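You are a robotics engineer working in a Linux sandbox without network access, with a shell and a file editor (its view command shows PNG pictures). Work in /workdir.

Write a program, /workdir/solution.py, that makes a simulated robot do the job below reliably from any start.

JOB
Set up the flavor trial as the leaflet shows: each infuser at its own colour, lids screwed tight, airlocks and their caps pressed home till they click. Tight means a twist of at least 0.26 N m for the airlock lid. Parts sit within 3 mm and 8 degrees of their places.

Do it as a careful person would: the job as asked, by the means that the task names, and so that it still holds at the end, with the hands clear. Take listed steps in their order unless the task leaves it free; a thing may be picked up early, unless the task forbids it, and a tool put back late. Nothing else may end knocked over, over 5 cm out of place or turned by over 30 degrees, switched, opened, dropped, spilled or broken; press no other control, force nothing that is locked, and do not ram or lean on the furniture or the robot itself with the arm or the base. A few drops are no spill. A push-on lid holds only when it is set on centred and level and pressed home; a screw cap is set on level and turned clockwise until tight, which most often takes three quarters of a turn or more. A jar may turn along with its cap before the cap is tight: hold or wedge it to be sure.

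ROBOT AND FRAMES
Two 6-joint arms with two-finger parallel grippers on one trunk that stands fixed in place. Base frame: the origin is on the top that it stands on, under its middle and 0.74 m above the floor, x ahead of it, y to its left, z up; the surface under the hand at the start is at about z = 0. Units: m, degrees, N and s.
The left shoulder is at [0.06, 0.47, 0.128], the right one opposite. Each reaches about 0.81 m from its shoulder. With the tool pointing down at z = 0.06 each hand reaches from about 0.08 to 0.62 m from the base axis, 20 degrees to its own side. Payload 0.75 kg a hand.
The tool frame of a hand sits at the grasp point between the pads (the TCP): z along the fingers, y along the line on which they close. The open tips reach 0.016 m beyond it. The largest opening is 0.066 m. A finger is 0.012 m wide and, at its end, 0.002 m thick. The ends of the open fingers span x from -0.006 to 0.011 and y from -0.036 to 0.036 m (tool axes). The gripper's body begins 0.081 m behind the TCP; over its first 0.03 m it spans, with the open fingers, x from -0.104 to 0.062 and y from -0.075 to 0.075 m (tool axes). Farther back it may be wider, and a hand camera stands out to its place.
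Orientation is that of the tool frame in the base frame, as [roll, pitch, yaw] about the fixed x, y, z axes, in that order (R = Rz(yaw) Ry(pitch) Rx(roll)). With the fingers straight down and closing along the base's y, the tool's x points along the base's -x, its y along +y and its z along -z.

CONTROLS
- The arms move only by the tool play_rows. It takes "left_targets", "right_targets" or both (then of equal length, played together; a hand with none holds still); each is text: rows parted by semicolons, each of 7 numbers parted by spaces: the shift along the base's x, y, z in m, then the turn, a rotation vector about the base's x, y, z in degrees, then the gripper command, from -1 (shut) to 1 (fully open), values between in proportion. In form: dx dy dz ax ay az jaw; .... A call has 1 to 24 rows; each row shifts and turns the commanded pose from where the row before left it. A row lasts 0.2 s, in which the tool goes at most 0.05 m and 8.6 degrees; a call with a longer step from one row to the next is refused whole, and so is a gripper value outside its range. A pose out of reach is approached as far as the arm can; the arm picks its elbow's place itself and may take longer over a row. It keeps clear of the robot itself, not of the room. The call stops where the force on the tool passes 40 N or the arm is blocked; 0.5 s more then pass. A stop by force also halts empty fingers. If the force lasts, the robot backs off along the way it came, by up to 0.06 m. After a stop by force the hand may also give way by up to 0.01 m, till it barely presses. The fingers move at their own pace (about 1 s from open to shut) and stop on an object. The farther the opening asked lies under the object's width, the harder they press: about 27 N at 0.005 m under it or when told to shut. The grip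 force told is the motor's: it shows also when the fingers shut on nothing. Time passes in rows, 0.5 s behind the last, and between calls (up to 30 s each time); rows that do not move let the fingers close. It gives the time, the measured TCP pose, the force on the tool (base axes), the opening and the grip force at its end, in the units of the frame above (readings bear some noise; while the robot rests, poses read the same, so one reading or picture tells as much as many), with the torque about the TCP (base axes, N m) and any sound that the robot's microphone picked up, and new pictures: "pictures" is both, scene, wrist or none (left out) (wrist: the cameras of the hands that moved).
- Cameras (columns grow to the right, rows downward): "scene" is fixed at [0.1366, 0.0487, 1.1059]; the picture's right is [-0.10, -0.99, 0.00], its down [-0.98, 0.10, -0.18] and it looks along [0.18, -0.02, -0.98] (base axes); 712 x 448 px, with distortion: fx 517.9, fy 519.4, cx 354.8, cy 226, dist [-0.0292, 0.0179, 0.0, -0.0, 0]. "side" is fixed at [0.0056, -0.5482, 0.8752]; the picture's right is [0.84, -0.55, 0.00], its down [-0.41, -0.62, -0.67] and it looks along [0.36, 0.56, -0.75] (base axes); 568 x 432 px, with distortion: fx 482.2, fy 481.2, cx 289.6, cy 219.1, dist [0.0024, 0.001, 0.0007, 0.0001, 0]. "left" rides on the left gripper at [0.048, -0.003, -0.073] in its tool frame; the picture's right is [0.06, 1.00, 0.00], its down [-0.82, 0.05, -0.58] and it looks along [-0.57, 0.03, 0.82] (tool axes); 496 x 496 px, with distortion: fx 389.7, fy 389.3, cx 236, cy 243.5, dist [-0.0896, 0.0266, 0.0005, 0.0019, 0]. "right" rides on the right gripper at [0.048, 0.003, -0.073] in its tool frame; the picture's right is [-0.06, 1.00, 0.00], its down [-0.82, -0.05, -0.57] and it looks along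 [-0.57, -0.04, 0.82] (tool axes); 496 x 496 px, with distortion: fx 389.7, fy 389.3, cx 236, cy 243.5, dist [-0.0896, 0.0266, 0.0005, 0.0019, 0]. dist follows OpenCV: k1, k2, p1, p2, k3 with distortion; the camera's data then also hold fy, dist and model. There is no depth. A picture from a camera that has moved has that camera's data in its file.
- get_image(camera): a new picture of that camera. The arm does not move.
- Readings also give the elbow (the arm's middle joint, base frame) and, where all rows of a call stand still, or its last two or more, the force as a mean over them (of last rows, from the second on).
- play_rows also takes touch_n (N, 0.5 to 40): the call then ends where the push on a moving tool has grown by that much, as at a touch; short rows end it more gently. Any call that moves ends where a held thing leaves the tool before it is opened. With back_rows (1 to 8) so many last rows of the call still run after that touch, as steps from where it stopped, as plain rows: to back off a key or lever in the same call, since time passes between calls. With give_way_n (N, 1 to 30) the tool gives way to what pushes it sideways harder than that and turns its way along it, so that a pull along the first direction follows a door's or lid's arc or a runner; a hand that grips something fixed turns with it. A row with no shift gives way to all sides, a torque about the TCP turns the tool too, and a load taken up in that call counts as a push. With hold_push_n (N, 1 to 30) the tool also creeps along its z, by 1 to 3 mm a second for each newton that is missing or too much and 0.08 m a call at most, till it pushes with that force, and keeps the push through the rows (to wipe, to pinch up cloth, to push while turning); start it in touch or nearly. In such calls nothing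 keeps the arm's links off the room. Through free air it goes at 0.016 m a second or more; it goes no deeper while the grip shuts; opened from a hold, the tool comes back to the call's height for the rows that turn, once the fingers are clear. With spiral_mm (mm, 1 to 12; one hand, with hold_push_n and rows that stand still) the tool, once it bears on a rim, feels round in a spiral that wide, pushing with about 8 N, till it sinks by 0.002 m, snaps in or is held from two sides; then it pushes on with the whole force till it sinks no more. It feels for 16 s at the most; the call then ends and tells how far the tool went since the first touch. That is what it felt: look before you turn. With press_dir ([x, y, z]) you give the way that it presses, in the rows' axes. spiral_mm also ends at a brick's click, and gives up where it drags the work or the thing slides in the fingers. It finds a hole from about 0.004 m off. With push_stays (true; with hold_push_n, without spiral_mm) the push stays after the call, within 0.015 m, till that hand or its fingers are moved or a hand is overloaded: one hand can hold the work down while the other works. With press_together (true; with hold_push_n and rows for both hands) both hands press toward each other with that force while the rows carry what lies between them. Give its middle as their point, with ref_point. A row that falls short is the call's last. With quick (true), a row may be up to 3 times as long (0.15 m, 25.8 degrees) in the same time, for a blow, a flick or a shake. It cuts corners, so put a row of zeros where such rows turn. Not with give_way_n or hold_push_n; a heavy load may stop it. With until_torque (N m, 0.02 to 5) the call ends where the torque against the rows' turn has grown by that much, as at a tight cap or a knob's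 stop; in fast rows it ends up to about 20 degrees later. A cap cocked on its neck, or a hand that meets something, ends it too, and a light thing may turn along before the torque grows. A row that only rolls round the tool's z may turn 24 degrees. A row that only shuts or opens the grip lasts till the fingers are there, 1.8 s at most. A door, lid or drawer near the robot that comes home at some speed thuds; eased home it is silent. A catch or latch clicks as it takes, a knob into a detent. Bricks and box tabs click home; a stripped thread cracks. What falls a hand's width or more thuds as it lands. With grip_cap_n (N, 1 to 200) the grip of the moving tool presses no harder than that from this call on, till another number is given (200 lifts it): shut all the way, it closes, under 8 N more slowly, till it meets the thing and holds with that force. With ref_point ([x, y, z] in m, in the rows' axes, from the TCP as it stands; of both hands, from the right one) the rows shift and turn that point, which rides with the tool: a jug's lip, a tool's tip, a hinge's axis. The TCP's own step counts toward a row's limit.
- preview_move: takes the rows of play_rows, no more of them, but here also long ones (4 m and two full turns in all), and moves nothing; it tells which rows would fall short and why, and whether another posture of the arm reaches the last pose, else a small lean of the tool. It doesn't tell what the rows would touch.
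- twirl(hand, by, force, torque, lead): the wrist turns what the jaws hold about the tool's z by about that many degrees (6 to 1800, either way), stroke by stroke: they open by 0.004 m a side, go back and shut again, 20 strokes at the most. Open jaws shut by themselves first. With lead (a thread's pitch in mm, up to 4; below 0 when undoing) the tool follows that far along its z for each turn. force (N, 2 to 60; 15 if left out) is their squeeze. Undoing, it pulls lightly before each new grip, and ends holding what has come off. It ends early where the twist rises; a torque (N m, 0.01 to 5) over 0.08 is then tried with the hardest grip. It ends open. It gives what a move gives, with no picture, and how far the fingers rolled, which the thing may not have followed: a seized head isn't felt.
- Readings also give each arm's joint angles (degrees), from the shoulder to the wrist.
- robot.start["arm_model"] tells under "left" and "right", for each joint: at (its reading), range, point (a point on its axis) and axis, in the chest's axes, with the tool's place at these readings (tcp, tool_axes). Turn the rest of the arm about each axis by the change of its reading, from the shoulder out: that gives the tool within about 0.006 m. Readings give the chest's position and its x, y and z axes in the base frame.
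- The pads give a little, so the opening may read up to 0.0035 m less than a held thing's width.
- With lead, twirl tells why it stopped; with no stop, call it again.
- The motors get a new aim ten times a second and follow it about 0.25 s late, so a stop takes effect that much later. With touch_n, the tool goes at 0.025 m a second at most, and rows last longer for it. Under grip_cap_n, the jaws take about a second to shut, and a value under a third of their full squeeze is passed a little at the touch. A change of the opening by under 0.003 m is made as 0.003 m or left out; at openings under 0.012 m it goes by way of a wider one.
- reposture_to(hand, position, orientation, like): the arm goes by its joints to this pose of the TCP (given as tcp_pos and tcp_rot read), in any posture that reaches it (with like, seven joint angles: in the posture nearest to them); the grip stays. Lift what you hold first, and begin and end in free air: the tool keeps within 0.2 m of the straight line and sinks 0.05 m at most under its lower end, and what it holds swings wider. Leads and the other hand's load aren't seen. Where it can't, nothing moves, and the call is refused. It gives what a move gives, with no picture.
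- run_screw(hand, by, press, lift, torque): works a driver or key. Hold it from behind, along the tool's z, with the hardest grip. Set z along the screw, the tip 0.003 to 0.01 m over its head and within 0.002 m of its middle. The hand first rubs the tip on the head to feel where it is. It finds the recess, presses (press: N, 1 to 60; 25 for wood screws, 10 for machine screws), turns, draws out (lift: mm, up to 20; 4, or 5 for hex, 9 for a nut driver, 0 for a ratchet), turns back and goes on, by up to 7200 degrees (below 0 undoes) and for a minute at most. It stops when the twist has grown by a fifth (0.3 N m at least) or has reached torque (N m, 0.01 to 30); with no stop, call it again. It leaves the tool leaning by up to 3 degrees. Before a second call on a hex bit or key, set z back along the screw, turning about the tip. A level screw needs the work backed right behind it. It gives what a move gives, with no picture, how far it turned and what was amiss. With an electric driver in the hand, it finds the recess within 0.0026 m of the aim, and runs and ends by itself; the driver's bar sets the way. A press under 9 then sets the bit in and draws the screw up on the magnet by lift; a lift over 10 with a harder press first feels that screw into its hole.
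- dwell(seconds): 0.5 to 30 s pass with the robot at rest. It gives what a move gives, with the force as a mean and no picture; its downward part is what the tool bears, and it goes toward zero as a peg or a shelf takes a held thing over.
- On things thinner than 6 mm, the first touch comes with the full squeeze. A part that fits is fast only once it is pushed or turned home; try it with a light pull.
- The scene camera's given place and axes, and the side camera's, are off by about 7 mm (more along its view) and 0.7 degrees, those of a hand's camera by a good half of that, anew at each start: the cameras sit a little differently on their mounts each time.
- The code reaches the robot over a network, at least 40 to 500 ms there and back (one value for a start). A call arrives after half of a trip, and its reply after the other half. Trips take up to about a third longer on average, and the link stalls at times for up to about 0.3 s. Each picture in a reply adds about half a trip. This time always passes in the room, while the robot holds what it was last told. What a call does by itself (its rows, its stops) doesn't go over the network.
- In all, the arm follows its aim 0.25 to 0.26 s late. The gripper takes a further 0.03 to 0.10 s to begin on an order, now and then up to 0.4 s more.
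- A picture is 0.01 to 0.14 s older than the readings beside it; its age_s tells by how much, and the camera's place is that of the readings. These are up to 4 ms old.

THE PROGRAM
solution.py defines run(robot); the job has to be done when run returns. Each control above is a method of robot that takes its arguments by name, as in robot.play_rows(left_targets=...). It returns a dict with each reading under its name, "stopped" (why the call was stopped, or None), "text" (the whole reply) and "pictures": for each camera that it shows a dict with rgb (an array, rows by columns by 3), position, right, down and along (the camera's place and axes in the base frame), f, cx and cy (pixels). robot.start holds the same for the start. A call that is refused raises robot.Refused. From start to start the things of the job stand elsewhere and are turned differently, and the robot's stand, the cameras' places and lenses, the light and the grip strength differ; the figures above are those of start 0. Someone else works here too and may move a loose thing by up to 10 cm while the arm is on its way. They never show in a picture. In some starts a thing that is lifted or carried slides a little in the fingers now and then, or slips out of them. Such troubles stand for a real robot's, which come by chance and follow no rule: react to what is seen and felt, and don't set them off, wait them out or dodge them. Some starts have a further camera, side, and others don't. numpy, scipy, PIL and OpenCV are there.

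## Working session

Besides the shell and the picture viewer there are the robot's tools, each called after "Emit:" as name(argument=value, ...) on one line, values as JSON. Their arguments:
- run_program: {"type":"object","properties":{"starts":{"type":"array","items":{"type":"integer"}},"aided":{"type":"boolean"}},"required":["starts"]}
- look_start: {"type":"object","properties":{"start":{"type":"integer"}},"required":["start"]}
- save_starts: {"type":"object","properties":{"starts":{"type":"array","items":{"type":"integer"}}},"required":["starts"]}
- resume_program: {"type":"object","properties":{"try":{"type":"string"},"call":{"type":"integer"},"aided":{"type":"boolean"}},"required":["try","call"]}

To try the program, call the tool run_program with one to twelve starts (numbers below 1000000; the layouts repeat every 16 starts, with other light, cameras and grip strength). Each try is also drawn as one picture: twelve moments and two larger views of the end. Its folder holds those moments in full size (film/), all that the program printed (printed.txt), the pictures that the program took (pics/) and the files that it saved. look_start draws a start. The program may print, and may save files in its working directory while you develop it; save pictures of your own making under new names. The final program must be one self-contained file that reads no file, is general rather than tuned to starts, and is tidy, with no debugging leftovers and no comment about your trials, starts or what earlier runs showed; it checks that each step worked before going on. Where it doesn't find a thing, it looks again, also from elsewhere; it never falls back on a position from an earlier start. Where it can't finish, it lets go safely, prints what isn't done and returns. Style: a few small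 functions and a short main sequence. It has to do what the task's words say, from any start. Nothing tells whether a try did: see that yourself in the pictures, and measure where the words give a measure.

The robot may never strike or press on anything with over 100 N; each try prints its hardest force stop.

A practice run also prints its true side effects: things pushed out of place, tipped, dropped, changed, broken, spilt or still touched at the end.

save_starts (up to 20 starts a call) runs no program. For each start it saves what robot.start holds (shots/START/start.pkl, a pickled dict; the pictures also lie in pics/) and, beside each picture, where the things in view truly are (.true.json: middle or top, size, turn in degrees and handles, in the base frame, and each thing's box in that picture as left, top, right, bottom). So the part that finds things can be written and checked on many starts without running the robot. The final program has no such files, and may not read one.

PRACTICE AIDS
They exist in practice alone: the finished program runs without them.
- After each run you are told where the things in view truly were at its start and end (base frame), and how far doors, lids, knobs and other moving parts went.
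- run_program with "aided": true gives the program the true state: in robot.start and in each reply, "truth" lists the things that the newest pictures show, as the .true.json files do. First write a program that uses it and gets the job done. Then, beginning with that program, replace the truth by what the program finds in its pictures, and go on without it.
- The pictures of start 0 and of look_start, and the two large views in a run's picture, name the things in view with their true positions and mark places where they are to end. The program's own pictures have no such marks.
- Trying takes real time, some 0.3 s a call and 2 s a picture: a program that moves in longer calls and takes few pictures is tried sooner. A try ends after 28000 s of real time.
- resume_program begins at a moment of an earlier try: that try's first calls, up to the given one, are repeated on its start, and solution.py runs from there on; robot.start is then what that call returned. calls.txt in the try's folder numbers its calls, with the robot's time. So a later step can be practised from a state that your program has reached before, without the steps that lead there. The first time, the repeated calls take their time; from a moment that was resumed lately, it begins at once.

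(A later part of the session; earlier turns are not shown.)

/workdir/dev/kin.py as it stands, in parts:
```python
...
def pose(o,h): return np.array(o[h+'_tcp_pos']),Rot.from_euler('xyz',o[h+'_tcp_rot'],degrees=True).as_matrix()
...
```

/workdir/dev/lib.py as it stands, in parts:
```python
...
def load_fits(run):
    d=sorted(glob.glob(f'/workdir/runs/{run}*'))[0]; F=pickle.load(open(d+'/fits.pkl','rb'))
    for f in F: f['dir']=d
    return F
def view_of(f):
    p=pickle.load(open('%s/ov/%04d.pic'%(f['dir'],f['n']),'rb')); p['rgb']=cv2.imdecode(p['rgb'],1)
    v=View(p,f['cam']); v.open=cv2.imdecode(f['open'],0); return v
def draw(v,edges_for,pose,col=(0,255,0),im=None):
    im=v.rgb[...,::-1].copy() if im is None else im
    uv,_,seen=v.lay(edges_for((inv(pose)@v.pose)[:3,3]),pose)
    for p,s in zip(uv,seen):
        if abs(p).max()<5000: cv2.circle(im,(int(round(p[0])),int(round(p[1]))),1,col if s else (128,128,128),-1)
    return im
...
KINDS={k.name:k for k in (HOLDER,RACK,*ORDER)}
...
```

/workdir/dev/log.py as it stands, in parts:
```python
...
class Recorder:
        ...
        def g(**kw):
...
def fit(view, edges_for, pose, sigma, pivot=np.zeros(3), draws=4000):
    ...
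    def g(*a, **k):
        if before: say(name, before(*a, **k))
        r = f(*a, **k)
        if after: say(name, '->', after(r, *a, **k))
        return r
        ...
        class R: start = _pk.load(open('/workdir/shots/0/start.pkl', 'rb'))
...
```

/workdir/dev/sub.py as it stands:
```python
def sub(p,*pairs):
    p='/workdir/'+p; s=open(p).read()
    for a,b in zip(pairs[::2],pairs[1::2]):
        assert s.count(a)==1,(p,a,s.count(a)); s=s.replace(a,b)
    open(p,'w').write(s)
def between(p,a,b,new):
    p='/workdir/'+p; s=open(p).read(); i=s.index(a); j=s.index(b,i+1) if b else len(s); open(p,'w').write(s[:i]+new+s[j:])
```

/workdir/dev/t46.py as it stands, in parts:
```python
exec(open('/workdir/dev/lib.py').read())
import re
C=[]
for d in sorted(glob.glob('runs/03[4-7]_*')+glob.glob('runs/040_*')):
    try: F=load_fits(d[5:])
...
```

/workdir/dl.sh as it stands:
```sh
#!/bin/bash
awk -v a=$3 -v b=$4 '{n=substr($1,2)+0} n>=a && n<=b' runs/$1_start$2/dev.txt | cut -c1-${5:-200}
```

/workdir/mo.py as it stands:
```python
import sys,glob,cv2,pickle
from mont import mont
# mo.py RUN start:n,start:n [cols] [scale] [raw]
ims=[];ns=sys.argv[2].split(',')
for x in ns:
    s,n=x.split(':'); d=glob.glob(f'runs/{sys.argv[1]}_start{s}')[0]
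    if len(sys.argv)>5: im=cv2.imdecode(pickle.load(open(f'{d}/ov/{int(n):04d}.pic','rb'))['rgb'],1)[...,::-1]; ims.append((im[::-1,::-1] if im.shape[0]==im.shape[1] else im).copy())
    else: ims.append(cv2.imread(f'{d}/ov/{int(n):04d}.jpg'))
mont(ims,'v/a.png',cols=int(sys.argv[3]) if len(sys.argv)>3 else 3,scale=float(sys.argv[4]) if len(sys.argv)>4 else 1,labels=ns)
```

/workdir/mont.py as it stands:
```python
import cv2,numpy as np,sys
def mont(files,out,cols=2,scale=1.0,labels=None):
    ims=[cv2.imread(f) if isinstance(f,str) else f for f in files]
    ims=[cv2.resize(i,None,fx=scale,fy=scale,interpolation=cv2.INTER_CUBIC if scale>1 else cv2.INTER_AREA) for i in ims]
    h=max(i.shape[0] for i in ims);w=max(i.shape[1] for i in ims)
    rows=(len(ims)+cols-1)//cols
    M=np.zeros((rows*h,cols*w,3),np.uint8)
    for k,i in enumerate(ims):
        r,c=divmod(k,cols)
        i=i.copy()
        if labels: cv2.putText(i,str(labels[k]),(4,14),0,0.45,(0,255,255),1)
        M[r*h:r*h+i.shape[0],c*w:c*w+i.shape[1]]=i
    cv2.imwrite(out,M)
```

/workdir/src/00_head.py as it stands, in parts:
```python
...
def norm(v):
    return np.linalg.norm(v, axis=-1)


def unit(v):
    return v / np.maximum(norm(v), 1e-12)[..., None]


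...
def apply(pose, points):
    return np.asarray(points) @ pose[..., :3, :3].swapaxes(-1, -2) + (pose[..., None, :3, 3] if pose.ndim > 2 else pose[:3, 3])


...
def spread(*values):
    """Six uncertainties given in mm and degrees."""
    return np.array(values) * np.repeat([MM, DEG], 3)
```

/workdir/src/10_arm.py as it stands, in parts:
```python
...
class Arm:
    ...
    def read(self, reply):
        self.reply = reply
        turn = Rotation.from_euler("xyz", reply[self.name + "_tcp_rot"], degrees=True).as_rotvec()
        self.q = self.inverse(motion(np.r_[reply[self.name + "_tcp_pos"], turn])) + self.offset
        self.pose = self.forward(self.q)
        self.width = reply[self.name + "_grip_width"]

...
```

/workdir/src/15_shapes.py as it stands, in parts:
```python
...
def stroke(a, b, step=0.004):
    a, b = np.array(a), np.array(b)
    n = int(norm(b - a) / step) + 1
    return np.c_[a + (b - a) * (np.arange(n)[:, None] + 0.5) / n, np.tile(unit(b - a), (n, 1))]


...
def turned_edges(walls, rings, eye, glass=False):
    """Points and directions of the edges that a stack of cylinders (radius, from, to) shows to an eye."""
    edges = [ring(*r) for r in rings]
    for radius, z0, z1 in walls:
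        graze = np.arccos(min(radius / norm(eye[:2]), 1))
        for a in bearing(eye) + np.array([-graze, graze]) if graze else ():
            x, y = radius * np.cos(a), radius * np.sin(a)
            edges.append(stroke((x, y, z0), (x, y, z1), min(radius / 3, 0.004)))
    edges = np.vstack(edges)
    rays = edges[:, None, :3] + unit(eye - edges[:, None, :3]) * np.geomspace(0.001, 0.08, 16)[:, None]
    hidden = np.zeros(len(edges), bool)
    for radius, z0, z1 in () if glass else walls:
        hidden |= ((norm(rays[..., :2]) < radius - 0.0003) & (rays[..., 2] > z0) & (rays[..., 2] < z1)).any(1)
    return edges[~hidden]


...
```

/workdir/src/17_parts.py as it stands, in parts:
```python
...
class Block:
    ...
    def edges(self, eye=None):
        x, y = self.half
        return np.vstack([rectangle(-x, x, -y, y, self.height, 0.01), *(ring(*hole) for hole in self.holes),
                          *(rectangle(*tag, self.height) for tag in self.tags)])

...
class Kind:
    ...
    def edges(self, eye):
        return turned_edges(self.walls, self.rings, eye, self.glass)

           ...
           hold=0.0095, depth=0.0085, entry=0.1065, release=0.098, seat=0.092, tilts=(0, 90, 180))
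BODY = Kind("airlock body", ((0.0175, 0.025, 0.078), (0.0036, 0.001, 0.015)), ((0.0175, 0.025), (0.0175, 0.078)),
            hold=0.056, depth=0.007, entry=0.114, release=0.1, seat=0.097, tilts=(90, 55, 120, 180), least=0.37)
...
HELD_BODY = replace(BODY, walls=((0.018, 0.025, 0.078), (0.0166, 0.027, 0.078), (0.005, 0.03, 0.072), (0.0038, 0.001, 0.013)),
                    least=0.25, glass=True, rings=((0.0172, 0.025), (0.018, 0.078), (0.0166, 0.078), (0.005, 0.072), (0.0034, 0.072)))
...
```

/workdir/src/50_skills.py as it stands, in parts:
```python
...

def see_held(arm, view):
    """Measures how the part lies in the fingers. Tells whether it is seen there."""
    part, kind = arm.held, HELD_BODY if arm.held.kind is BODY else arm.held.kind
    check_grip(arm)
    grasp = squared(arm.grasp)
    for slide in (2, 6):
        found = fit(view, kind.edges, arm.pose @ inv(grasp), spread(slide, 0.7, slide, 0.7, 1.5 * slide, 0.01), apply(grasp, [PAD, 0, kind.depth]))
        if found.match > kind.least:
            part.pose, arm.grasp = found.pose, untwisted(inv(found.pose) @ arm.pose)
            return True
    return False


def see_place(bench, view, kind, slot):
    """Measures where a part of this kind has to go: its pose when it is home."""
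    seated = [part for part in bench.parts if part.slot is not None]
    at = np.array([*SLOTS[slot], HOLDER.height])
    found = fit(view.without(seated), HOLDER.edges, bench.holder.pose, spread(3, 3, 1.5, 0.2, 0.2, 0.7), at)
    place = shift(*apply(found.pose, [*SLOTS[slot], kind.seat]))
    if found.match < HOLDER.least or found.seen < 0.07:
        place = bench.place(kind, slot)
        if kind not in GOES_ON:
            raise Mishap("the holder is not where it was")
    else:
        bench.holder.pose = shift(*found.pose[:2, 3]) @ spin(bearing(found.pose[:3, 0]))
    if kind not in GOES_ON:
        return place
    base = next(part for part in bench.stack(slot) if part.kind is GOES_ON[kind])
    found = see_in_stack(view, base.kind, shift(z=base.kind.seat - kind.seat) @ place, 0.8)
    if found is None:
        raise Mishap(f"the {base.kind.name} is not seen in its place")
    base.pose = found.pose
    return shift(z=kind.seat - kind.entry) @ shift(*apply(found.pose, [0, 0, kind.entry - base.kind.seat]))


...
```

View /workdir/v/a.png

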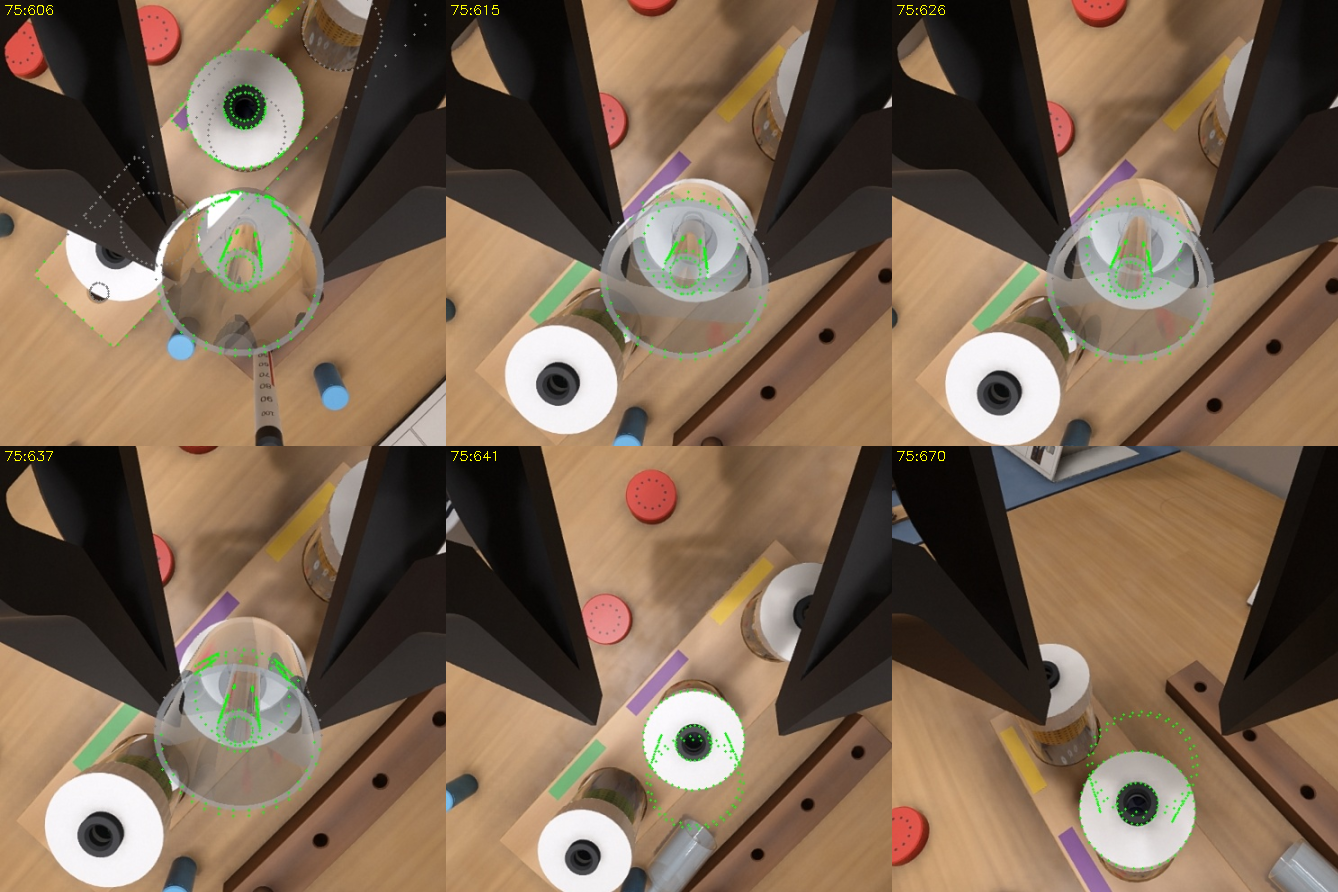

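```bash
cd /workdir && cat > dev/t47.py <<'EOF'
exec(open('/workdir/dev/lib.py').read())
C=[]
for d in sorted(glob.glob('runs/040_*')+glob.glob('runs/046_*')):
    F=load_fits(d[5:]); seen=set()
    for f in F:
        if f['who']=='see_held' and f['kind']=='airlock body' and f['truth'] and f['prior'][2,2]>.9 and f['n'] not in seen and norm(np.array(f['truth']['centre'])-apply(f['pose'],[0,0,.039]))<.025:
            seen.add(f['n']); C.append((d[5:],f,view_of(f)))
print(len(C))
W=HELD_BODY.walls;R=lambda **k: replace(HELD_BODY,**k)
V={'now':(HELD_BODY,spread(2,.7,2,.7,3,.01)),'wide':(HELD_BODY,spread(2,.7,2,.7,8,.01)),'wider':(HELD_BODY,spread(4,.7,4,.7,9,.01)),
 'ring':(R(walls=((.018,.025,.078),(.005,.03,.072))),spread(2,.7,2,.7,8,.01))}
out={k:[] for k in V}
for d,f,v in C:
    eye=(inv(f['prior'])@v.pose)[:3,3]; s='%s %d view %3.0f T%2d'%(d,f['n'],np.degrees(np.arctan2(norm(eye[:2]),eye[2]-.06)),f['truth']['tilt']); show=False
    for k,(m,sg) in V.items():
        r=fit(v,m.edges,f['prior'],sg,f['pivot']); t=np.degrees(np.arccos(min(r.pose[2,2],1))); out[k].append(abs(t-f['truth']['tilt'])); show|=out[k][-1]>3
        s+=' | %s t%4.1f %.2f'%(k,t,r.match)
    if show: print(s)
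print({k:(round(np.mean(x),2),round(np.max(x),1),int((np.array(x)>3).sum())) for k,x in out.items()})
EOF
time python3 dev/t47.py
```

```text
100
046_start68 794 view  15 T 0 | now t 2.2 0.49 | wide t 3.1 0.51 | wider t 3.3 0.50 | ring t 2.1 0.55
046_start71 729 view  23 T 0 | now t 0.1 0.34 | wide t 0.9 0.33 | wider t 7.6 0.31 | ring t 1.4 0.41
046_start75 613 view  12 T 5 | now t 1.7 0.41 | wide t 1.9 0.44 | wider t 2.9 0.37 | ring t 3.9 0.49
046_start75 615 view  12 T 7 | now t 0.9 0.40 | wide t 1.1 0.35 | wider t 1.7 0.39 | ring t 6.2 0.50
046_start75 624 view  10 T10 | now t 1.8 0.36 | wide t 1.6 0.36 | wider t 1.5 0.37 | ring t 8.4 0.48
046_start75 626 view  10 T12 | now t 1.2 0.37 | wide t 1.3 0.37 | wider t 1.1 0.37 | ring t10.8 0.49
046_start75 637 view  10 T16 | now t 1.8 0.32 | wide t14.3 0.48 | wider t14.4 0.48 | ring t14.3 0.51
{'now': (np.float64(1.1), np.float64(14.2), 5), 'wide': (np.float64(0.95), np.float64(10.7), 5), 'wider': (np.float64(1.03), np.float64(10.9), 5), 'ring': (np.float64(0.79), np.float64(2.1), 0)}
real	0m49.635s
user	0m47.397s
sys	0m6.459s
```

```bash
cd /workdir && python3 - <<'EOF'
exec(open('/workdir/dev/sub.py').read())
sub('src/15_shapes.py',"""            edges.append(stroke((x, y, z0), (x, y, z1), min(radius / 3, 0.004)))""",
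"""            foreshortening = norm(unit(eye - (x, y, (z0 + z1) / 2))[:2]) + 0.01
            edges.append(stroke((x, y, z0), (x, y, z1), min(radius / 3, 0.004) / foreshortening))""")
EOF
cat > dev/t47.py <<'EOF'
exec(open('/workdir/dev/lib.py').read())
C=[]
for d in sorted(glob.glob('runs/040_*')+glob.glob('runs/046_*')):
    F=load_fits(d[5:]); seen=set(); common=None
    for i,f in enumerate(F):
        if f['who']=='see_held' and f['kind']=='airlock body' and f['truth'] and f['prior'][2,2]>.9 and f['n'] not in seen and norm(np.array(f['truth']['centre'])-apply(f['pose'],[0,0,.039]))<.025:
            G=[g for g in F[i:i+5] if g['n']==f['n'] and g['who']=='see_place' and g['kind'] in('lid','holder') and g['truth'] and g['match']>.4 and norm(np.array(g['truth']['centre'])-g['pose'][:3,3])<.03]
            common=apply(G[-1]['pose'],[0,0,KINDS[G[-1]['kind']].height/2])-G[-1]['truth']['centre'] if G else None
            seen.add(f['n']); C.append((d[5:],f,view_of(f),common))
print(len(C))
W=HELD_BODY.walls;R=lambda **k: replace(HELD_BODY,**k)
V={'now':(HELD_BODY,spread(2,.7,2,.7,3,.01)),'wide':(HELD_BODY,spread(2,.7,2,.7,7,.01)),'wider':(HELD_BODY,spread(3.5,.7,3.5,.7,7,.01)),
 'ring':(R(walls=((.018,.025,.078),(.005,.03,.072))),spread(2,.7,2,.7,7,.01))}
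out={k:[] for k in V}; pos={k:[] for k in V}; ms={k:[] for k in V}
for d,f,v,common in C:
    eye=(inv(f['prior'])@v.pose)[:3,3]; s='%s %d view %3.0f T%2d'%(d,f['n'],np.degrees(np.arctan2(norm(eye[:2]),eye[2]-.06)),f['truth']['tilt']); show=False
    for k,(m,sg) in V.items():
        r=fit(v,m.edges,f['prior'],sg,f['pivot']); t=np.degrees(np.arccos(min(r.pose[2,2],1))); out[k].append(abs(t-f['truth']['tilt'])); show|=out[k][-1]>2.5; ms[k].append(r.match)
        s+=' | %s t%4.1f %.2f'%(k,t,r.match)
        if common is not None and f['truth']['tilt']<2: pos[k].append(norm((apply(r.pose,[0,0,0])-f['truth']['centre']-common)[:2])*1000); show|=pos[k][-1]>2.5; s+=' e%.1f'%pos[k][-1]
    if show: print(s)
for k,x in out.items(): print(k,'tilt %.2f %.1f foot %.2f %.1f (%d) match %.2f %.2f'%(np.mean(x),np.max(x),np.mean(pos[k]),np.max(pos[k]),len(pos[k]),np.mean(ms[k]),np.min(ms[k])))
EOF
time python3 dev/t47.py
```

```text
100
040_start48 612 view  29 T 1 | now t 1.7 0.53 e2.6 | wide t 1.7 0.53 e2.6 | wider t 1.7 0.53 e2.6 | ring t 1.7 0.54 e2.7
040_start58 631 view  62 T 1 | now t 0.5 0.30 e0.9 | wide t 0.5 0.31 e0.8 | wider t 0.5 0.30 e0.8 | ring t 1.5 0.31 e5.4
040_start58 641 view  61 T 1 | now t 0.2 0.30 e4.9 | wide t 0.2 0.30 e4.8 | wider t 0.3 0.30 e4.7 | ring t 0.3 0.32 e4.7
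040_start58 653 view  61 T 1 | now t 0.4 0.31 e4.8 | wide t 0.4 0.31 e4.8 | wider t 0.4 0.31 e4.8 | ring t 0.4 0.33 e4.8
040_start58 662 view  61 T 1 | now t 0.2 0.31 e4.4 | wide t 0.3 0.31 e4.4 | wider t 0.2 0.31 e4.4 | ring t 0.2 0.33 e4.4
040_start58 674 view  61 T 1 | now t 0.4 0.31 e5.2 | wide t 0.4 0.31 e5.2 | wider t 0.4 0.31 e5.2 | ring t 0.5 0.33 e5.2
040_start58 685 view  61 T 1 | now t 0.4 0.31 e4.4 | wide t 0.4 0.31 e4.4 | wider t 0.4 0.31 e4.4 | ring t 0.4 0.33 e4.3
046_start68 595 view  63 T 1 | now t 1.3 0.39 e5.4 | wide t 1.3 0.39 e5.4 | wider t 1.4 0.39 e5.5 | ring t 1.3 0.42 e5.4
046_start75 624 view  10 T10 | now t 2.0 0.35 | wide t 8.5 0.46 | wider t 8.4 0.46 | ring t 8.4 0.49
046_start75 626 view  10 T12 | now t 1.3 0.36 | wide t10.9 0.46 | wider t10.8 0.46 | ring t10.8 0.49
046_start75 637 view  10 T16 | now t 1.8 0.30 | wide t14.2 0.52 | wider t14.2 0.52 | ring t14.2 0.53
046_start77 670 view  64 T 1 | now t 0.7 0.31 e1.0 | wide t 0.6 0.31 e1.0 | wider t 1.0 0.32 e5.2 | ring t 1.0 0.35 e4.7
046_start79 744 view  15 T 0 | now t 0.3 0.52 e4.1 | wide t 0.3 0.52 e4.2 | wider t 0.3 0.52 e4.2 | ring t 0.3 0.54 e4.2
now tilt 1.03 14.2 foot 2.20 5.4 (28) match 0.43 0.27
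wide tilt 0.73 2.0 foot 2.23 5.4 (28) match 0.43 0.27
wider tilt 0.75 2.0 foot 2.44 5.5 (28) match 0.43 0.27
ring tilt 0.79 1.9 foot 2.51 5.4 (28) match 0.45 0.31
real	0m35.877s
user	0m34.467s
sys	0m4.984s
```

```bash
cd /workdir && ./dl.sh 046 68 585 600 200;  ./dl.sh 046 68 600 770 200 | grep "see_held\|lower" | cut -c1-150 | tail -22; python3 mo.py 046 68:595,77:670,68:604 3 1.0
```

```text
[586]   fit examine body 0.62/1.00 moved [-0.5  1.5  1.4] tilt 89.4 | err [-3.4  2.2 -0.2] tilt 90
[589]   fit examine body 0.61/1.00 moved [ 0.4 -0.  -0.4] tilt 89.4 | err [-3.   2.2 -0.6] tilt 90
[590] reach_in -> [ 1.1 -2.   0.4] F [ 0.5 -2.   4.5] Mz -0.06 w 51.6 g 0
[591] pick_up -> airlock body left slot 0 tilt -90 head -13 open 51 cost 9.3 turn True at [264.  416.2  17.4] F [ 4.2 -4.5  3.4] Mz 0.13 w 34.0 g 18 grasp off [1.2 0.  5.8]
[595]   fit see_held body 0.37/0.89 moved [-0.9 -1.8 -0.6] tilt 1.3 | err [-2.4  0.9 -0.8] tilt 1
[595]   fit see_place holder 0.57/0.06 moved [-1.7  0.1 -0.7] tilt 0.0 | err [ 0.6  3.2 -0.7] tilt 0
[595]   fit see_place lid 0.71/0.96 moved [-1.2  0.2  0.1] tilt 0.5 | err [0.3 4.5 0.1] tilt 0
[656]   fit see_held body 0.39/0.91 moved [-0.2  0.1  0. ] tilt 0.4 | err [-2.6  0.8 -1.7] tilt 1
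[658]   fit see_held body 0.39/0.91 moved [-0.2  0.  -0.1] tilt 1.3 | err [-2.3  0.1 -2.4] tilt 3
[667] lower -> None s(1.6,2.0,1.9) s(-0.7,-0.8,2.4) s(-0.6,0.4,1.8) s(0.3,0.6,-0.8) 116(-0.7,0.3,-0.9|3) 112(-0.7,0.5,-0.1|6) 108(-0.7,0.6,3.4|9) 105(
[668]   fit see_held body 0.38/0.91 moved [-0.1  0.2  0.1] tilt 0.5 | err [-2.4  0.5 -1.8] tilt 1
[670]   fit see_held body 0.38/0.91 moved [-0.2  0.1  0. ] tilt 1.3 | err [-2.7 -0.2 -1.9] tilt 3
[677] lower -> None s(1.3,-0.7,2.4) s(-0.2,-0.5,0.4) 116(-0.4,-0.3,-1.5|2) 112(-0.9,-0.3,0.3|3) 108(-0.8,-0.1,3.6|9) 105(-0.7,-0.1,7.0|11)
[678]   fit see_held body 0.40/0.90 moved [-0.1  0.4  0. ] tilt 1.0 | err [-2.   0.3 -1.8] tilt 1
[680]   fit see_held body 0.40/0.90 moved [-0.1  0.2  0.1] tilt 1.1 | err [-2.9 -0.3 -2.5] tilt 2
[689] lower -> None s(0.5,0.6,1.8) s(0.6,-0.6,0.4) s(-0.7,0.2,-1.9) s(0.2,1.1,1.6) 116(0.1,0.4,2.0|3) 112(-0.3,-0.0,2.1|3) 108(-0.5,-0.1,3.6|6) 105(-0
[690]   fit see_held body 0.38/0.90 moved [0.1 0.5 0.1] tilt 0.8 | err [-2.4  0.7 -1.7] tilt 1
[692]   fit see_held body 0.38/0.90 moved [-0.2  0.1  0. ] tilt 1.0 | err [-3.   0.5 -1.5] tilt 2
[699] lower -> None s(0.3,-0.4,1.6) s(-0.5,0.1,0.3) 116(-1.6,-0.1,-0.7|3) 112(-1.6,-0.2,0.1|5) 108(-1.5,-0.1,3.5|9) 105(-1.5,0.1,6.9|12)
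[700]   fit see_held body 0.39/0.90 moved [-0.1  0.3  0. ] tilt 0.6 | err [-2.6 -0.3 -1.9] tilt 1
[702]   fit see_held body 0.38/0.90 moved [-0.2  0.2  0. ] tilt 1.7 | err [-2.9 -0.2 -2. ] tilt 3
[711] lower -> None s(0.5,-0.3,1.7) s(0.5,-0.6,-0.9) s(0.2,-0.4,1.5) s(-0.3,0.5,0.2) 116(-0.7,-0.1,0.3|4) 112(-1.3,0.4,0.2|3) 108(-1.1,0.5,3.6|9) 105(
[712]   fit see_held body 0.38/0.90 moved [0.  0.5 0. ] tilt 1.2 | err [-2.8  0.2 -1.8] tilt 0
[714]   fit see_held body 0.39/0.90 moved [-0.   0.4 -0.1] tilt 1.1 | err [-2.9  0.5 -2.3] tilt 3
[723] lower -> None s(2.1,1.8,3.2) s(-1.3,-0.4,0.4) s(1.5,0.9,0.2) s(-0.5,0.4,-0.3) 116(-0.9,-0.1,-0.5|3) 112(-0.9,-0.2,0.0|6) 108(-0.7,-0.1,3.4|8) 10
[724]   fit see_held body 0.38/0.90 moved [-0.2  0.1  0.2] tilt 0.8 | err [-2.8 -0.1 -1.8] tilt 1
[726]   fit see_held body 0.38/0.91 moved [-0.3 -0.1  0.1] tilt 2.0 | err [-2.2 -0.2 -2.5] tilt 3
[735] lower -> None s(0.7,0.8,2.4) s(-0.5,0.4,0.5) 116(-0.6,0.1,-0.4|3) 112(-0.8,0.1,-0.3|3) 108(-0.8,-0.1,2.6|7) 105(-1.7,-0.6,-0.2|3) 102(-1.7,-0.7,
[736]   fit see_held body 0.35/0.90 moved [-0.1  0.3  0.1] tilt 0.5 | err [-2.6 -0.2 -1.5] tilt 1[ WARN:0@0.013] global loadsave.cpp:275 findDecoder imread_('runs/046_start68/ov/0604.jpg'): can't open/read file: check file path/integrity
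Traceback (most recent call last):
  File "/workdir/mo.py", line 9, in <module>
    mont(ims,'v/a.png',cols=int(sys.argv[3]) if len(sys.argv)>3 else 3,scale=float(sys.argv[4]) if len(sys.argv)>4 else 1,labels=ns)
    ~~~~^^^^^^^^^^^^^^^^^^^^^^^^^^^^^^^^^^^^^^^^^^^^^^^^^^^^^^^^^^^^^^^^^^^^^^^^^^^^^^^^^^^^^^^^^^^^^^^^^^^^^^^^^^^^^^^^^^^^^^^^^^^^
  File "/workdir/mont.py", line 4, in mont
    ims=[cv2.resize(i,None,fx=scale,fy=scale,interpolation=cv2.INTER_CUBIC if scale>1 else cv2.INTER_AREA) for i in ims]
         ~~~~~~~~~~^^^^^^^^^^^^^^^^^^^^^^^^^^^^^^^^^^^^^^^^^^^^^^^^^^^^^^^^^^^^^^^^^^^^^^^^^^^^^^^^^^^^^^^
cv2.error: OpenCV(4.12.0) /io/opencv/modules/imgproc/src/resize.cpp:4208: error: (-215:Assertion failed) !ssize.empty() in function 'resize'
```

View /workdir/v/a.png

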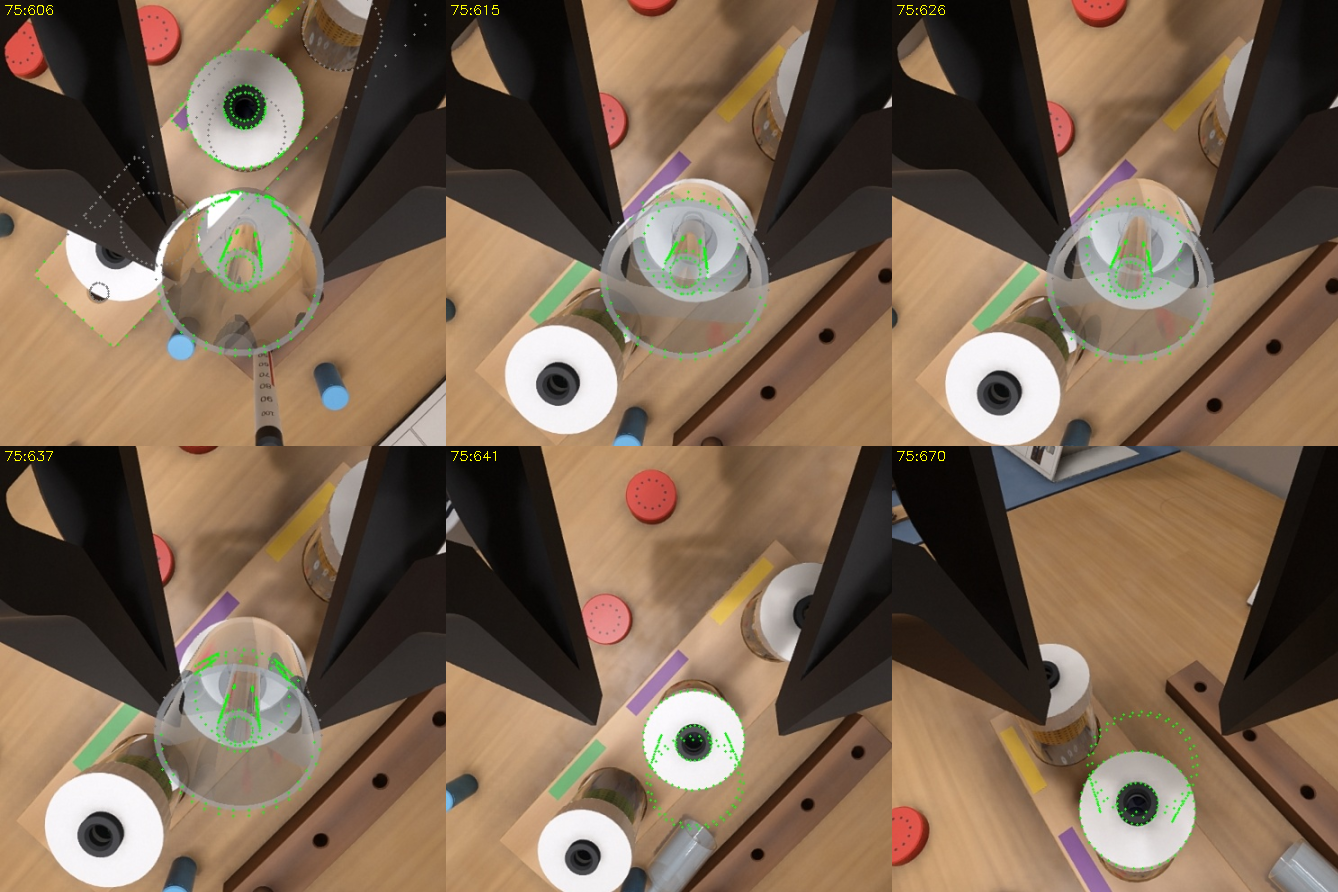

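```bash
cd /workdir && cat > /tmp/t.py <<'EOF'
exec(open('/workdir/dev/lib.py').read())
ims=[]
for run,n in (('046_start68',595),('046_start77',670)):
    f=[f for f in load_fits(run) if f['n']==n and f['who']=='see_held'][0]; v=view_of(f)
    ims+= [cv2.resize(x[::-1,::-1],None,fx=1.5,fy=1.5,interpolation=cv2.INTER_CUBIC)[150:,130:630] for x in (v.rgb[...,::-1].copy(),draw(v,HELD_BODY.edges,f['pose']))]
mont(ims,'v/a.png',cols=4,scale=.85)
EOF
python3 /tmp/t.py
```

```text
(no output)
```

View /workdir/v/a.png

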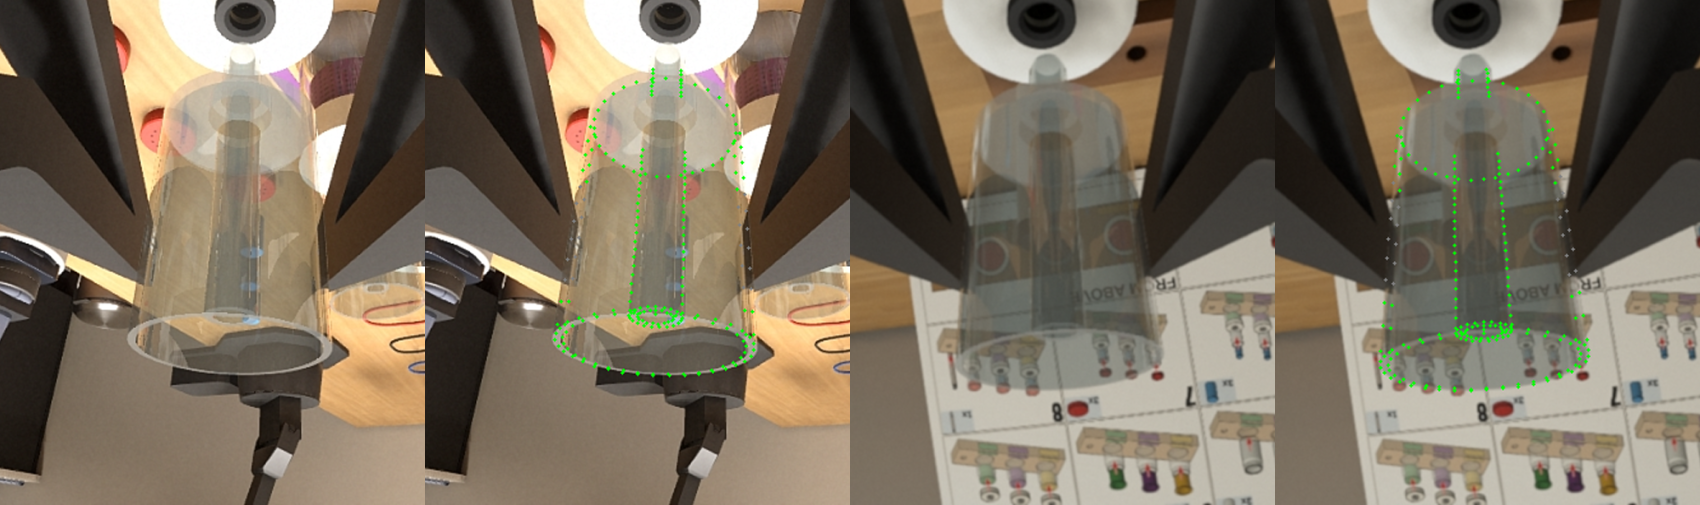

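```bash
cd /workdir && cat > dev/t48.py <<'EOF'
exec(open('/workdir/dev/lib.py').read())
C=[]
for d in sorted(glob.glob('runs/03[4-7]_*')+glob.glob('runs/040_*')+glob.glob('runs/046_*')):
    try: F=load_fits(d[5:])
    except Exception: continue
    last=-99
    for i,f in enumerate(F):
        if f['who']=='see_held' and f['kind']=='airlock body' and f['truth'] and f['prior'][2,2]>.9 and norm(np.array(f['truth']['centre'])-apply(f['pose'],[0,0,.039]))<.025:
            first=f['n']-last>20; last=f['n']
            G=[g for g in F[i:i+5] if g['n']==f['n'] and g['who']=='see_place' and g['kind'] in('lid','holder') and g['truth'] and g['match']>.4 and norm(np.array(g['truth']['centre'])-g['pose'][:3,3])<.03]
            if G and first: C.append((d[5:],f,view_of(f),apply(G[-1]['pose'],[0,0,KINDS[G[-1]['kind']].height/2])-G[-1]['truth']['centre']))
pickle.dump([(d,f,c) for d,f,v,c in C],open('/tmp/heldbody.pkl','wb'))
for d,f,v,common in C:
    eye=(inv(f['prior'])@v.pose)[:3,3]; a=unit(v.pose[:2,2]*1 if abs(v.pose[2,2])<.9 else -v.pose[:2,1]); a=np.array([[a[0],a[1],0],[-a[1],a[0],0],[0,0,1]])
    s='%s %d view %3.0f T%d'%(d,f['n'],np.degrees(np.arctan2(norm(eye[:2]),eye[2]-.06)),f['truth']['tilt'])
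    r=fit(v,HELD_BODY.edges,f['prior'],spread(2,.7,2,.7,7,.01),f['pivot'])
    for p in (f['prior'],r.pose): s+=' | %s tilt %s'%(a@(apply(p,[0,0,.039])-f['truth']['centre']-common)*1000,(a@p[:3,2])[:2]*57.3)
    print(s,'%.2f'%r.match)
EOF
python3 dev/t48.py; grep -h -A12 '"airlock body"' shots/0/pics/*scene.true.json | tr -d ' \n' | cut -c1-300
```

```text
037_start34 633 view  19 T18 | [-1.8 -0.2  3.3] tilt [ 10.  -15.5] | [-0.5  0.1  0.7] tilt [  8.7 -15.4] 0.44
037_start34 745 view  27 T1 | [-2.2  1.2  1.2] tilt [-0.1  0.3] | [-0.3  1.5 -1. ] tilt [-0.7  0.2] 0.47
040_start48 612 view  29 T1 | [-1.1  1.2  3.3] tilt [ 0.4 -0.1] | [-1.2  1.   1.3] tilt [ 1.7 -0.3] 0.53
040_start48 653 view  12 T1 | [-0.2 -0.2  3.3] tilt [-0.1 -0. ] | [-0.1 -0.5  0.4] tilt [ 0.1 -0.5] 0.56
040_start49 609 view  43 T1 | [-0.3  0.2  1.7] tilt [-0.   0.1] | [0.6 0.2 0.1] tilt [ 1.1 -0.5] 0.45
040_start49 695 view  15 T2 | [ 0.6 -0.7 -1.8] tilt [ 0.2 -0. ] | [ 0.7 -0.7 -0.2] tilt [-2.5 -0.8] 0.52
040_start57 645 view  14 T1 | [-2.2  0.5  3.8] tilt [-0.2  0.5] | [-1.4  0.4  1.1] tilt [0.2 0.5] 0.59
040_start57 692 view  29 T1 | [-0.5  0.2  1.6] tilt [ 0.1 -0.1] | [-0.5  0.6  0.1] tilt [ 1.6 -0.2] 0.53
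040_start58 631 view  62 T1 | [ 2.1  0.4 -1. ] tilt [0.1 0.2] | [ 0.8  0.5 -0.8] tilt [ 0.4 -0.2] 0.31
040_start58 721 view  13 T2 | [-0.4 -0.5  4.9] tilt [0.4 0.2] | [ 0.9 -1.3  2.1] tilt [-0.1  0.8] 0.54
040_start58 820 view  11 T1 | [-0.9 -0.2  3.5] tilt [ 0.2 -0.2] | [ 0.  -0.7  0.1] tilt [-0.3 -0.8] 0.62
046_start65 635 view  41 T2 | [-1.6 -0.6 -0.3] tilt [-0.1 -0.1] | [-0.2 -0.5 -1.8] tilt [-0.2 -0.5] 0.53
046_start65 698 view  43 T2 | [-0.7  0.5  3. ] tilt [ 0.2 -0. ] | [-0.3  0.1 -0.5] tilt [ 2.  -0.2] 0.45
046_start67 734 view  44 T1 | [ 1.1 -0.1  0.5] tilt [-0.1 -0.3] | [ 2.4 -0.5 -0.8] tilt [ 0.3 -0. ] 0.37
046_start68 595 view  63 T1 | [ 2.5 -0.5 -0.3] tilt [0.2 0.5] | [ 4.5 -0.4 -0.9] tilt [-1.3  0.5] 0.39
046_start68 794 view  15 T0 | [-1.4  1.4 -1. ] tilt [ 0.4 -0.2] | [-0.6  1.2  0.1] tilt [-1.1 -0.1] 0.54
046_start69 987 view  15 T1 | [ 1.   0.  -0.4] tilt [-0.3 -0.1] | [0.2 0.4 0. ] tilt [-1.  -0.8] 0.55
046_start71 602 view  12 T4 | [-2.2 -0.5  3. ] tilt [0.1 0.1] | [ 0.3 -1.  -0.1] tilt [-4.4  0.4] 0.51
046_start71 695 view  25 T1 | [-3.4 -0.8  1.7] tilt [0.1 0.1] | [-1.9 -0.5 -0.4] tilt [-1.   0.2] 0.43
046_start72 545 view  44 T1 | [0.3 0.  1.5] tilt [-0.3  0.4] | [1.8 0.  0. ] tilt [-0.3 -0.1] 0.43
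046_start72 665 view  16 T0 | [-0.8 -0.3 -1. ] tilt [ 0.1 -0.2] | [-0.2 -0.6  0.1] tilt [-1.4  0.3] 0.54
046_start75 606 view  13 T1 | [-1.5 -1.   3.9] tilt [-0.3  0.1] | [ 0.2 -0.6  0.3] tilt [-1.1 -0.4] 0.56
046_start77 624 view  29 T1 | [-0.9  0.1  2.2] tilt [ 0.3 -0.2] | [ 0.7 -0.6 -0.3] tilt [-0.   0.2] 0.51
046_start77 670 view  64 T1 | [1.6 0.3 0. ] tilt [-0.2 -0.2] | [ 0.8  0.4 -0.5] tilt [ 0.2 -0.6] 0.31
046_start78 586 view  29 T1 | [-1.5  0.5  1.2] tilt [0.2 0.1] | [-0.8 -0.1 -0.3] tilt [ 1.5 -0.1] 0.49
046_start79 677 view  46 T1 | [-1.4 -0.2  1.5] tilt [0. 0.] | [ 1.   0.1 -0.9] tilt [-0.4  0.1] 0.52
046_start79 744 view  15 T0 | [-1.8 -3.9  3.1] tilt [-0.2 -0.4] | [-1.  -3.9 -0.7] tilt [-0.1  0.3] 0.52
{"time_s":0.0,"things":[{"name":"jarholder","centre":[0.33,0.04,0.017],"size":[0.33,0.084,0.034],"yaw":-90.0,"tilt":0,"foot_top_z":[0.0,0.034],"box":[266,198,424,254]},{"name":"trialjar","centre":[0.13,0.026,0.048],"size":[0.053,0.053,0.095],"yaw":-160.0,"tilt":0,"foot_top_z":[0.0,0.095],"box":[349,
```

```bash
cd /workdir && ./dl.sh 046 69 440 500 190 | grep -v twist | tail -14; echo ...; ./dl.sh 046 69 650 760 150 | grep -v "twist\|refine" | head -50
```

```text
[456] reach_in -> [-0.7 -1.1  0.2] F [5.3 2.  1.5] Mz -0.02 w 66.1 g 0
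[457] pick_up -> lid right slot 0 tilt 36 head 170 open 66 cost 4.5 turn True at [ 358.2 -192.5   12.7] F [5.9 2.  2. ] Mz 0.09 w 54.6 g 18 grasp off [4.4 0.  7.8]
[461]   fit see_held lid 0.69/0.84 moved [ 0.1  1.4 -0.2] tilt 0.3 | err [-9.7 -0.1  1.8] tilt 0
[461]   fit see_place holder 0.12/0.01 moved [ 0.5 -0.3 -0.1] tilt 0.0 | err [-8.   0.7 -0.1] tilt 0
[461]   fit see_place infuser 0.56/0.59 moved [-0.2  0.4  0.5] tilt 0.2 | err [-9.4  0.9  0.5] tilt 0
[470] lower -> None s(-2.5,1.8,-2.0) s(1.1,0.1,-2.2) s(0.9,-0.6,-0.4) s(0.1,1.9,3.1) 108(-0.9,1.2,3.6|3) 104(-0.5,2.4,4.8|4) 101(-0.5,4.0,6.2|7) 97(0.0,4.8,9.3|8)
[471]   fit see_held lid 0.67/0.83 moved [-0.2  0.2  0.2] tilt 1.5 | err [-9.4  0.   2.5] tilt 1
[473]   fit see_held lid 0.64/0.83 moved [-0.3  0.1  0.2] tilt 3.2 | err [-8.8  0.   1.6] tilt 3
[482] lower -> None s(2.7,-0.7,2.6) s(1.1,-0.8,5.4) s(0.1,-0.8,0.2) s(-0.6,0.8,3.8) 108(-1.4,0.6,2.6|4) 104(-1.8,0.6,2.9|4) 101(-1.2,2.1,6.5|6) 97(-0.4,2.6,9.5|8)
[483]   fit see_held lid 0.69/0.83 moved [-0.3  0.1  0.1] tilt 0.4 | err [-9.3 -0.6  1.6] tilt 0
[485]   fit see_held lid 0.64/0.83 moved [-0.2  0.2  0.1] tilt 2.5 | err [-8.7 -0.   1.6] tilt 3
[494] lower -> None s(0.7,-0.8,4.0) s(0.7,0.4,4.7) s(-0.5,-1.1,0.0) s(-0.2,0.7,3.5) 108(-0.1,0.9,2.8|3) 104(-0.4,1.4,3.0|3) 101(0.1,2.4,5.1|7) 97(0.5,3.0,7.0|8)
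[495]   fit see_held lid 0.56/0.81 moved [-0.3 -0.1  0.5] tilt 4.4 | err [-9.2  0.   1.5] tilt 4
[497]   fit see_held lid 0.62/0.81 moved [-0.3 -0.   0.5] tilt 7.0 | err [-9.4  0.4  2.2] tilt 7
...
[657] lower -> None s(2.0,-1.1,1.0) s(1.0,-1.0,0.3) s(2.2,-0.6,3.1) s(-0.9,-0.0,1.6) 108(-0.5,0.5,4.9|2) 104(-0.5,0.8,4.4|4) 101(0.1,1.1,5.1|4) 97(0.4
[658]   fit see_held lid 0.62/0.77 moved [-0.2 -0.1 -0. ] tilt 0.9 | err [-8.4 -1.8  1.6] tilt 1
[660]   fit see_held lid 0.64/0.76 moved [-0.3 -0.   0. ] tilt 1.0 | err [-8.3 -1.4  1.7] tilt 1
[660] !!! MISHAP the lid does not go in
[660] === recover
[660] set_down lid
[664]   fit see_held lid 0.68/0.82 moved [-0.7  1.7 -0.9] tilt 87.9 | err [-7.4 -3.4  0.4] tilt 88
[677]   fit check_holder holder 0.55/0.43 moved [ 0.2 -0.7  0.3] tilt 0.0 | err [-8.3 -0.8  0.3] tilt 0
[677] spot -> holder 0.44 [316.  24.]
[677]   fit check_holder holder 0.42/1.00 moved [-0.4 -0.3  0.8] tilt 0.0 | err [-8.4 -0.3  0.8] tilt 0
[677] === advance lid t 1009
[677] pick_up lid left slot 0 tilt -55 head 127 open 66 cost 3.0 turn True at [100.  140.   28.2]
[683]   fit examine lid 0.00/0.00 moved [0. 0. 0.] tilt 90.0
[683] !!! MISHAP the lid is not where it was
[683] === recover
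[689]   fit check_holder holder 0.55/0.43 moved [ 0.2 -0.7  0.3] tilt 0.0 | err [-8.3 -0.7  0.3] tilt 0
[689] spot -> holder 0.43 [316.  24.]
[689]   fit check_holder holder 0.42/1.00 moved [-0.4 -0.3  0.8] tilt 0.0 | err [-8.4 -0.3  0.8] tilt 0
[689] === advance lid t 1034
[690] spot -> lid 0.80 [118. 102.]
[690] spot -> lid 0.57 [121.1  98.9] fallen
[693]   fit <genexpr> lid 0.68/1.00 moved [ 3.8 -0.6 -0.6] tilt 179.9 | err [-8.2  2.4 -2.6] tilt 171
[693]   fit examine lid 0.68/1.00 moved [ 0.  -0.1 -0.2] tilt 179.9 | err [-8.2  2.3 -2.9] tilt 171
[693] pick_up lid left slot 0 tilt -130 head -30 open 66 cost 11.4 turn False at [121.8 101.3  10.1]
[696]   fit examine lid 0.58/1.00 moved [ 2.3  2.8 -0.4] tilt 179.6 | err [-5.8  5.1 -3.3] tilt 171
[701]   fit examine lid 0.63/1.00 moved [-0.5 -0.  -0.7] tilt 179.4 | err [-6.3  5.1 -3.9] tilt 171
[702] reach_in -> [-0.5 -1.  -1.4] F [1.3 5.4 4.4] Mz 0.06 w 66.1 g 0
[703] pick_up -> lid left slot 0 tilt -130 head -30 open 66 cost 10.7 turn False at [123.7 104.1   9.1] F [0.4 5.2 3.2] Mz 0.06 w 54.9 g 18 grasp off 
[703] set_down lid
[707]   fit see_held lid 0.69/0.74 moved [-0.7 -0.2 -0.1] tilt 88.9 | err [-8.7  2.5 -1.6] tilt 90
[713] === advance lid t 1082
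[713] pick_up lid left slot 0 tilt -42 head -121 open 66 cost 2.0 turn True at [100.  200.   28.2]
[716]   fit examine lid 0.69/1.00 moved [-1.6 -8.6  0.6] tilt 91.2 | err [-7.6  0.4  0.8] tilt 90
[719]   fit examine lid 0.62/1.00 moved [ 0.1  0.3 -0.2] tilt 90.9 | err [-7.5  0.7  0.6] tilt 90
[720] reach_in -> [0.5 0.3 0.4] F [ 1.2 -1.   3.8] Mz -0.07 w 66.1 g 0
[721] pick_up -> lid left slot 0 tilt -42 head -119 open 66 cost 1.3 turn True at [ 98.5 191.7  28.6] F [ 2.  -0.9  1.3] Mz -0.13 w 54.9 g 17 grasp of
[725]   fit see_held lid 0.80/0.91 moved [-0.6 -0.5 -0.1] tilt 1.1 | err [-6.3  1.9  1. ] tilt 2
[725]   fit see_place holder 0.12/0.10 moved [ 4.2 -1.4  0. ] tilt 0.2 | err [ -9.3 -12.1  -3.7] tilt 0
[725]   fit see_place infuser 0.30/1.00 moved [-0.2  7.5  0.1] tilt 4.6 | err [-12.2  -4.1  -3.2] tilt 0
[725] !!! MISHAP the infuser is not seen in its place
[725] === recover
[725] set_down lid
[729]   fit see_held lid 0.73/0.91 moved [0.5 0.1 0.2] tilt 90.5 | err [-8.2  1.7  0.2] tilt 90
[740]   fit check_holder holder 0.52/0.42 moved [5.7 9.3 0.7] tilt 0.2 | err [-7.9 -1.5 -3. ] tilt 0
[740] spot -> holder 0.44 [316.  24.]
[740]   fit check_holder holder 0.42/1.00 moved [-0.4 -0.3  0.8] tilt 0.0 | err [-8.4 -0.3  0.8] tilt 0
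[740] === advance lid t 1137
[740] pick_up lid left slot 0 tilt -42 head 171 open 66 cost 1.9 turn True at [100.  200.   28.2]
[744]   fit examine lid 0.71/0.96 moved [-12.6 -21.8  -0.3] tilt 91.2 | err [-7.6  1.2 -0.1] tilt 90
[747]   fit examine lid 0.68/1.00 moved [-0.   0.2  0. ] tilt 91.3 | err [-7.6  1.3 -0.1] tilt 90
```

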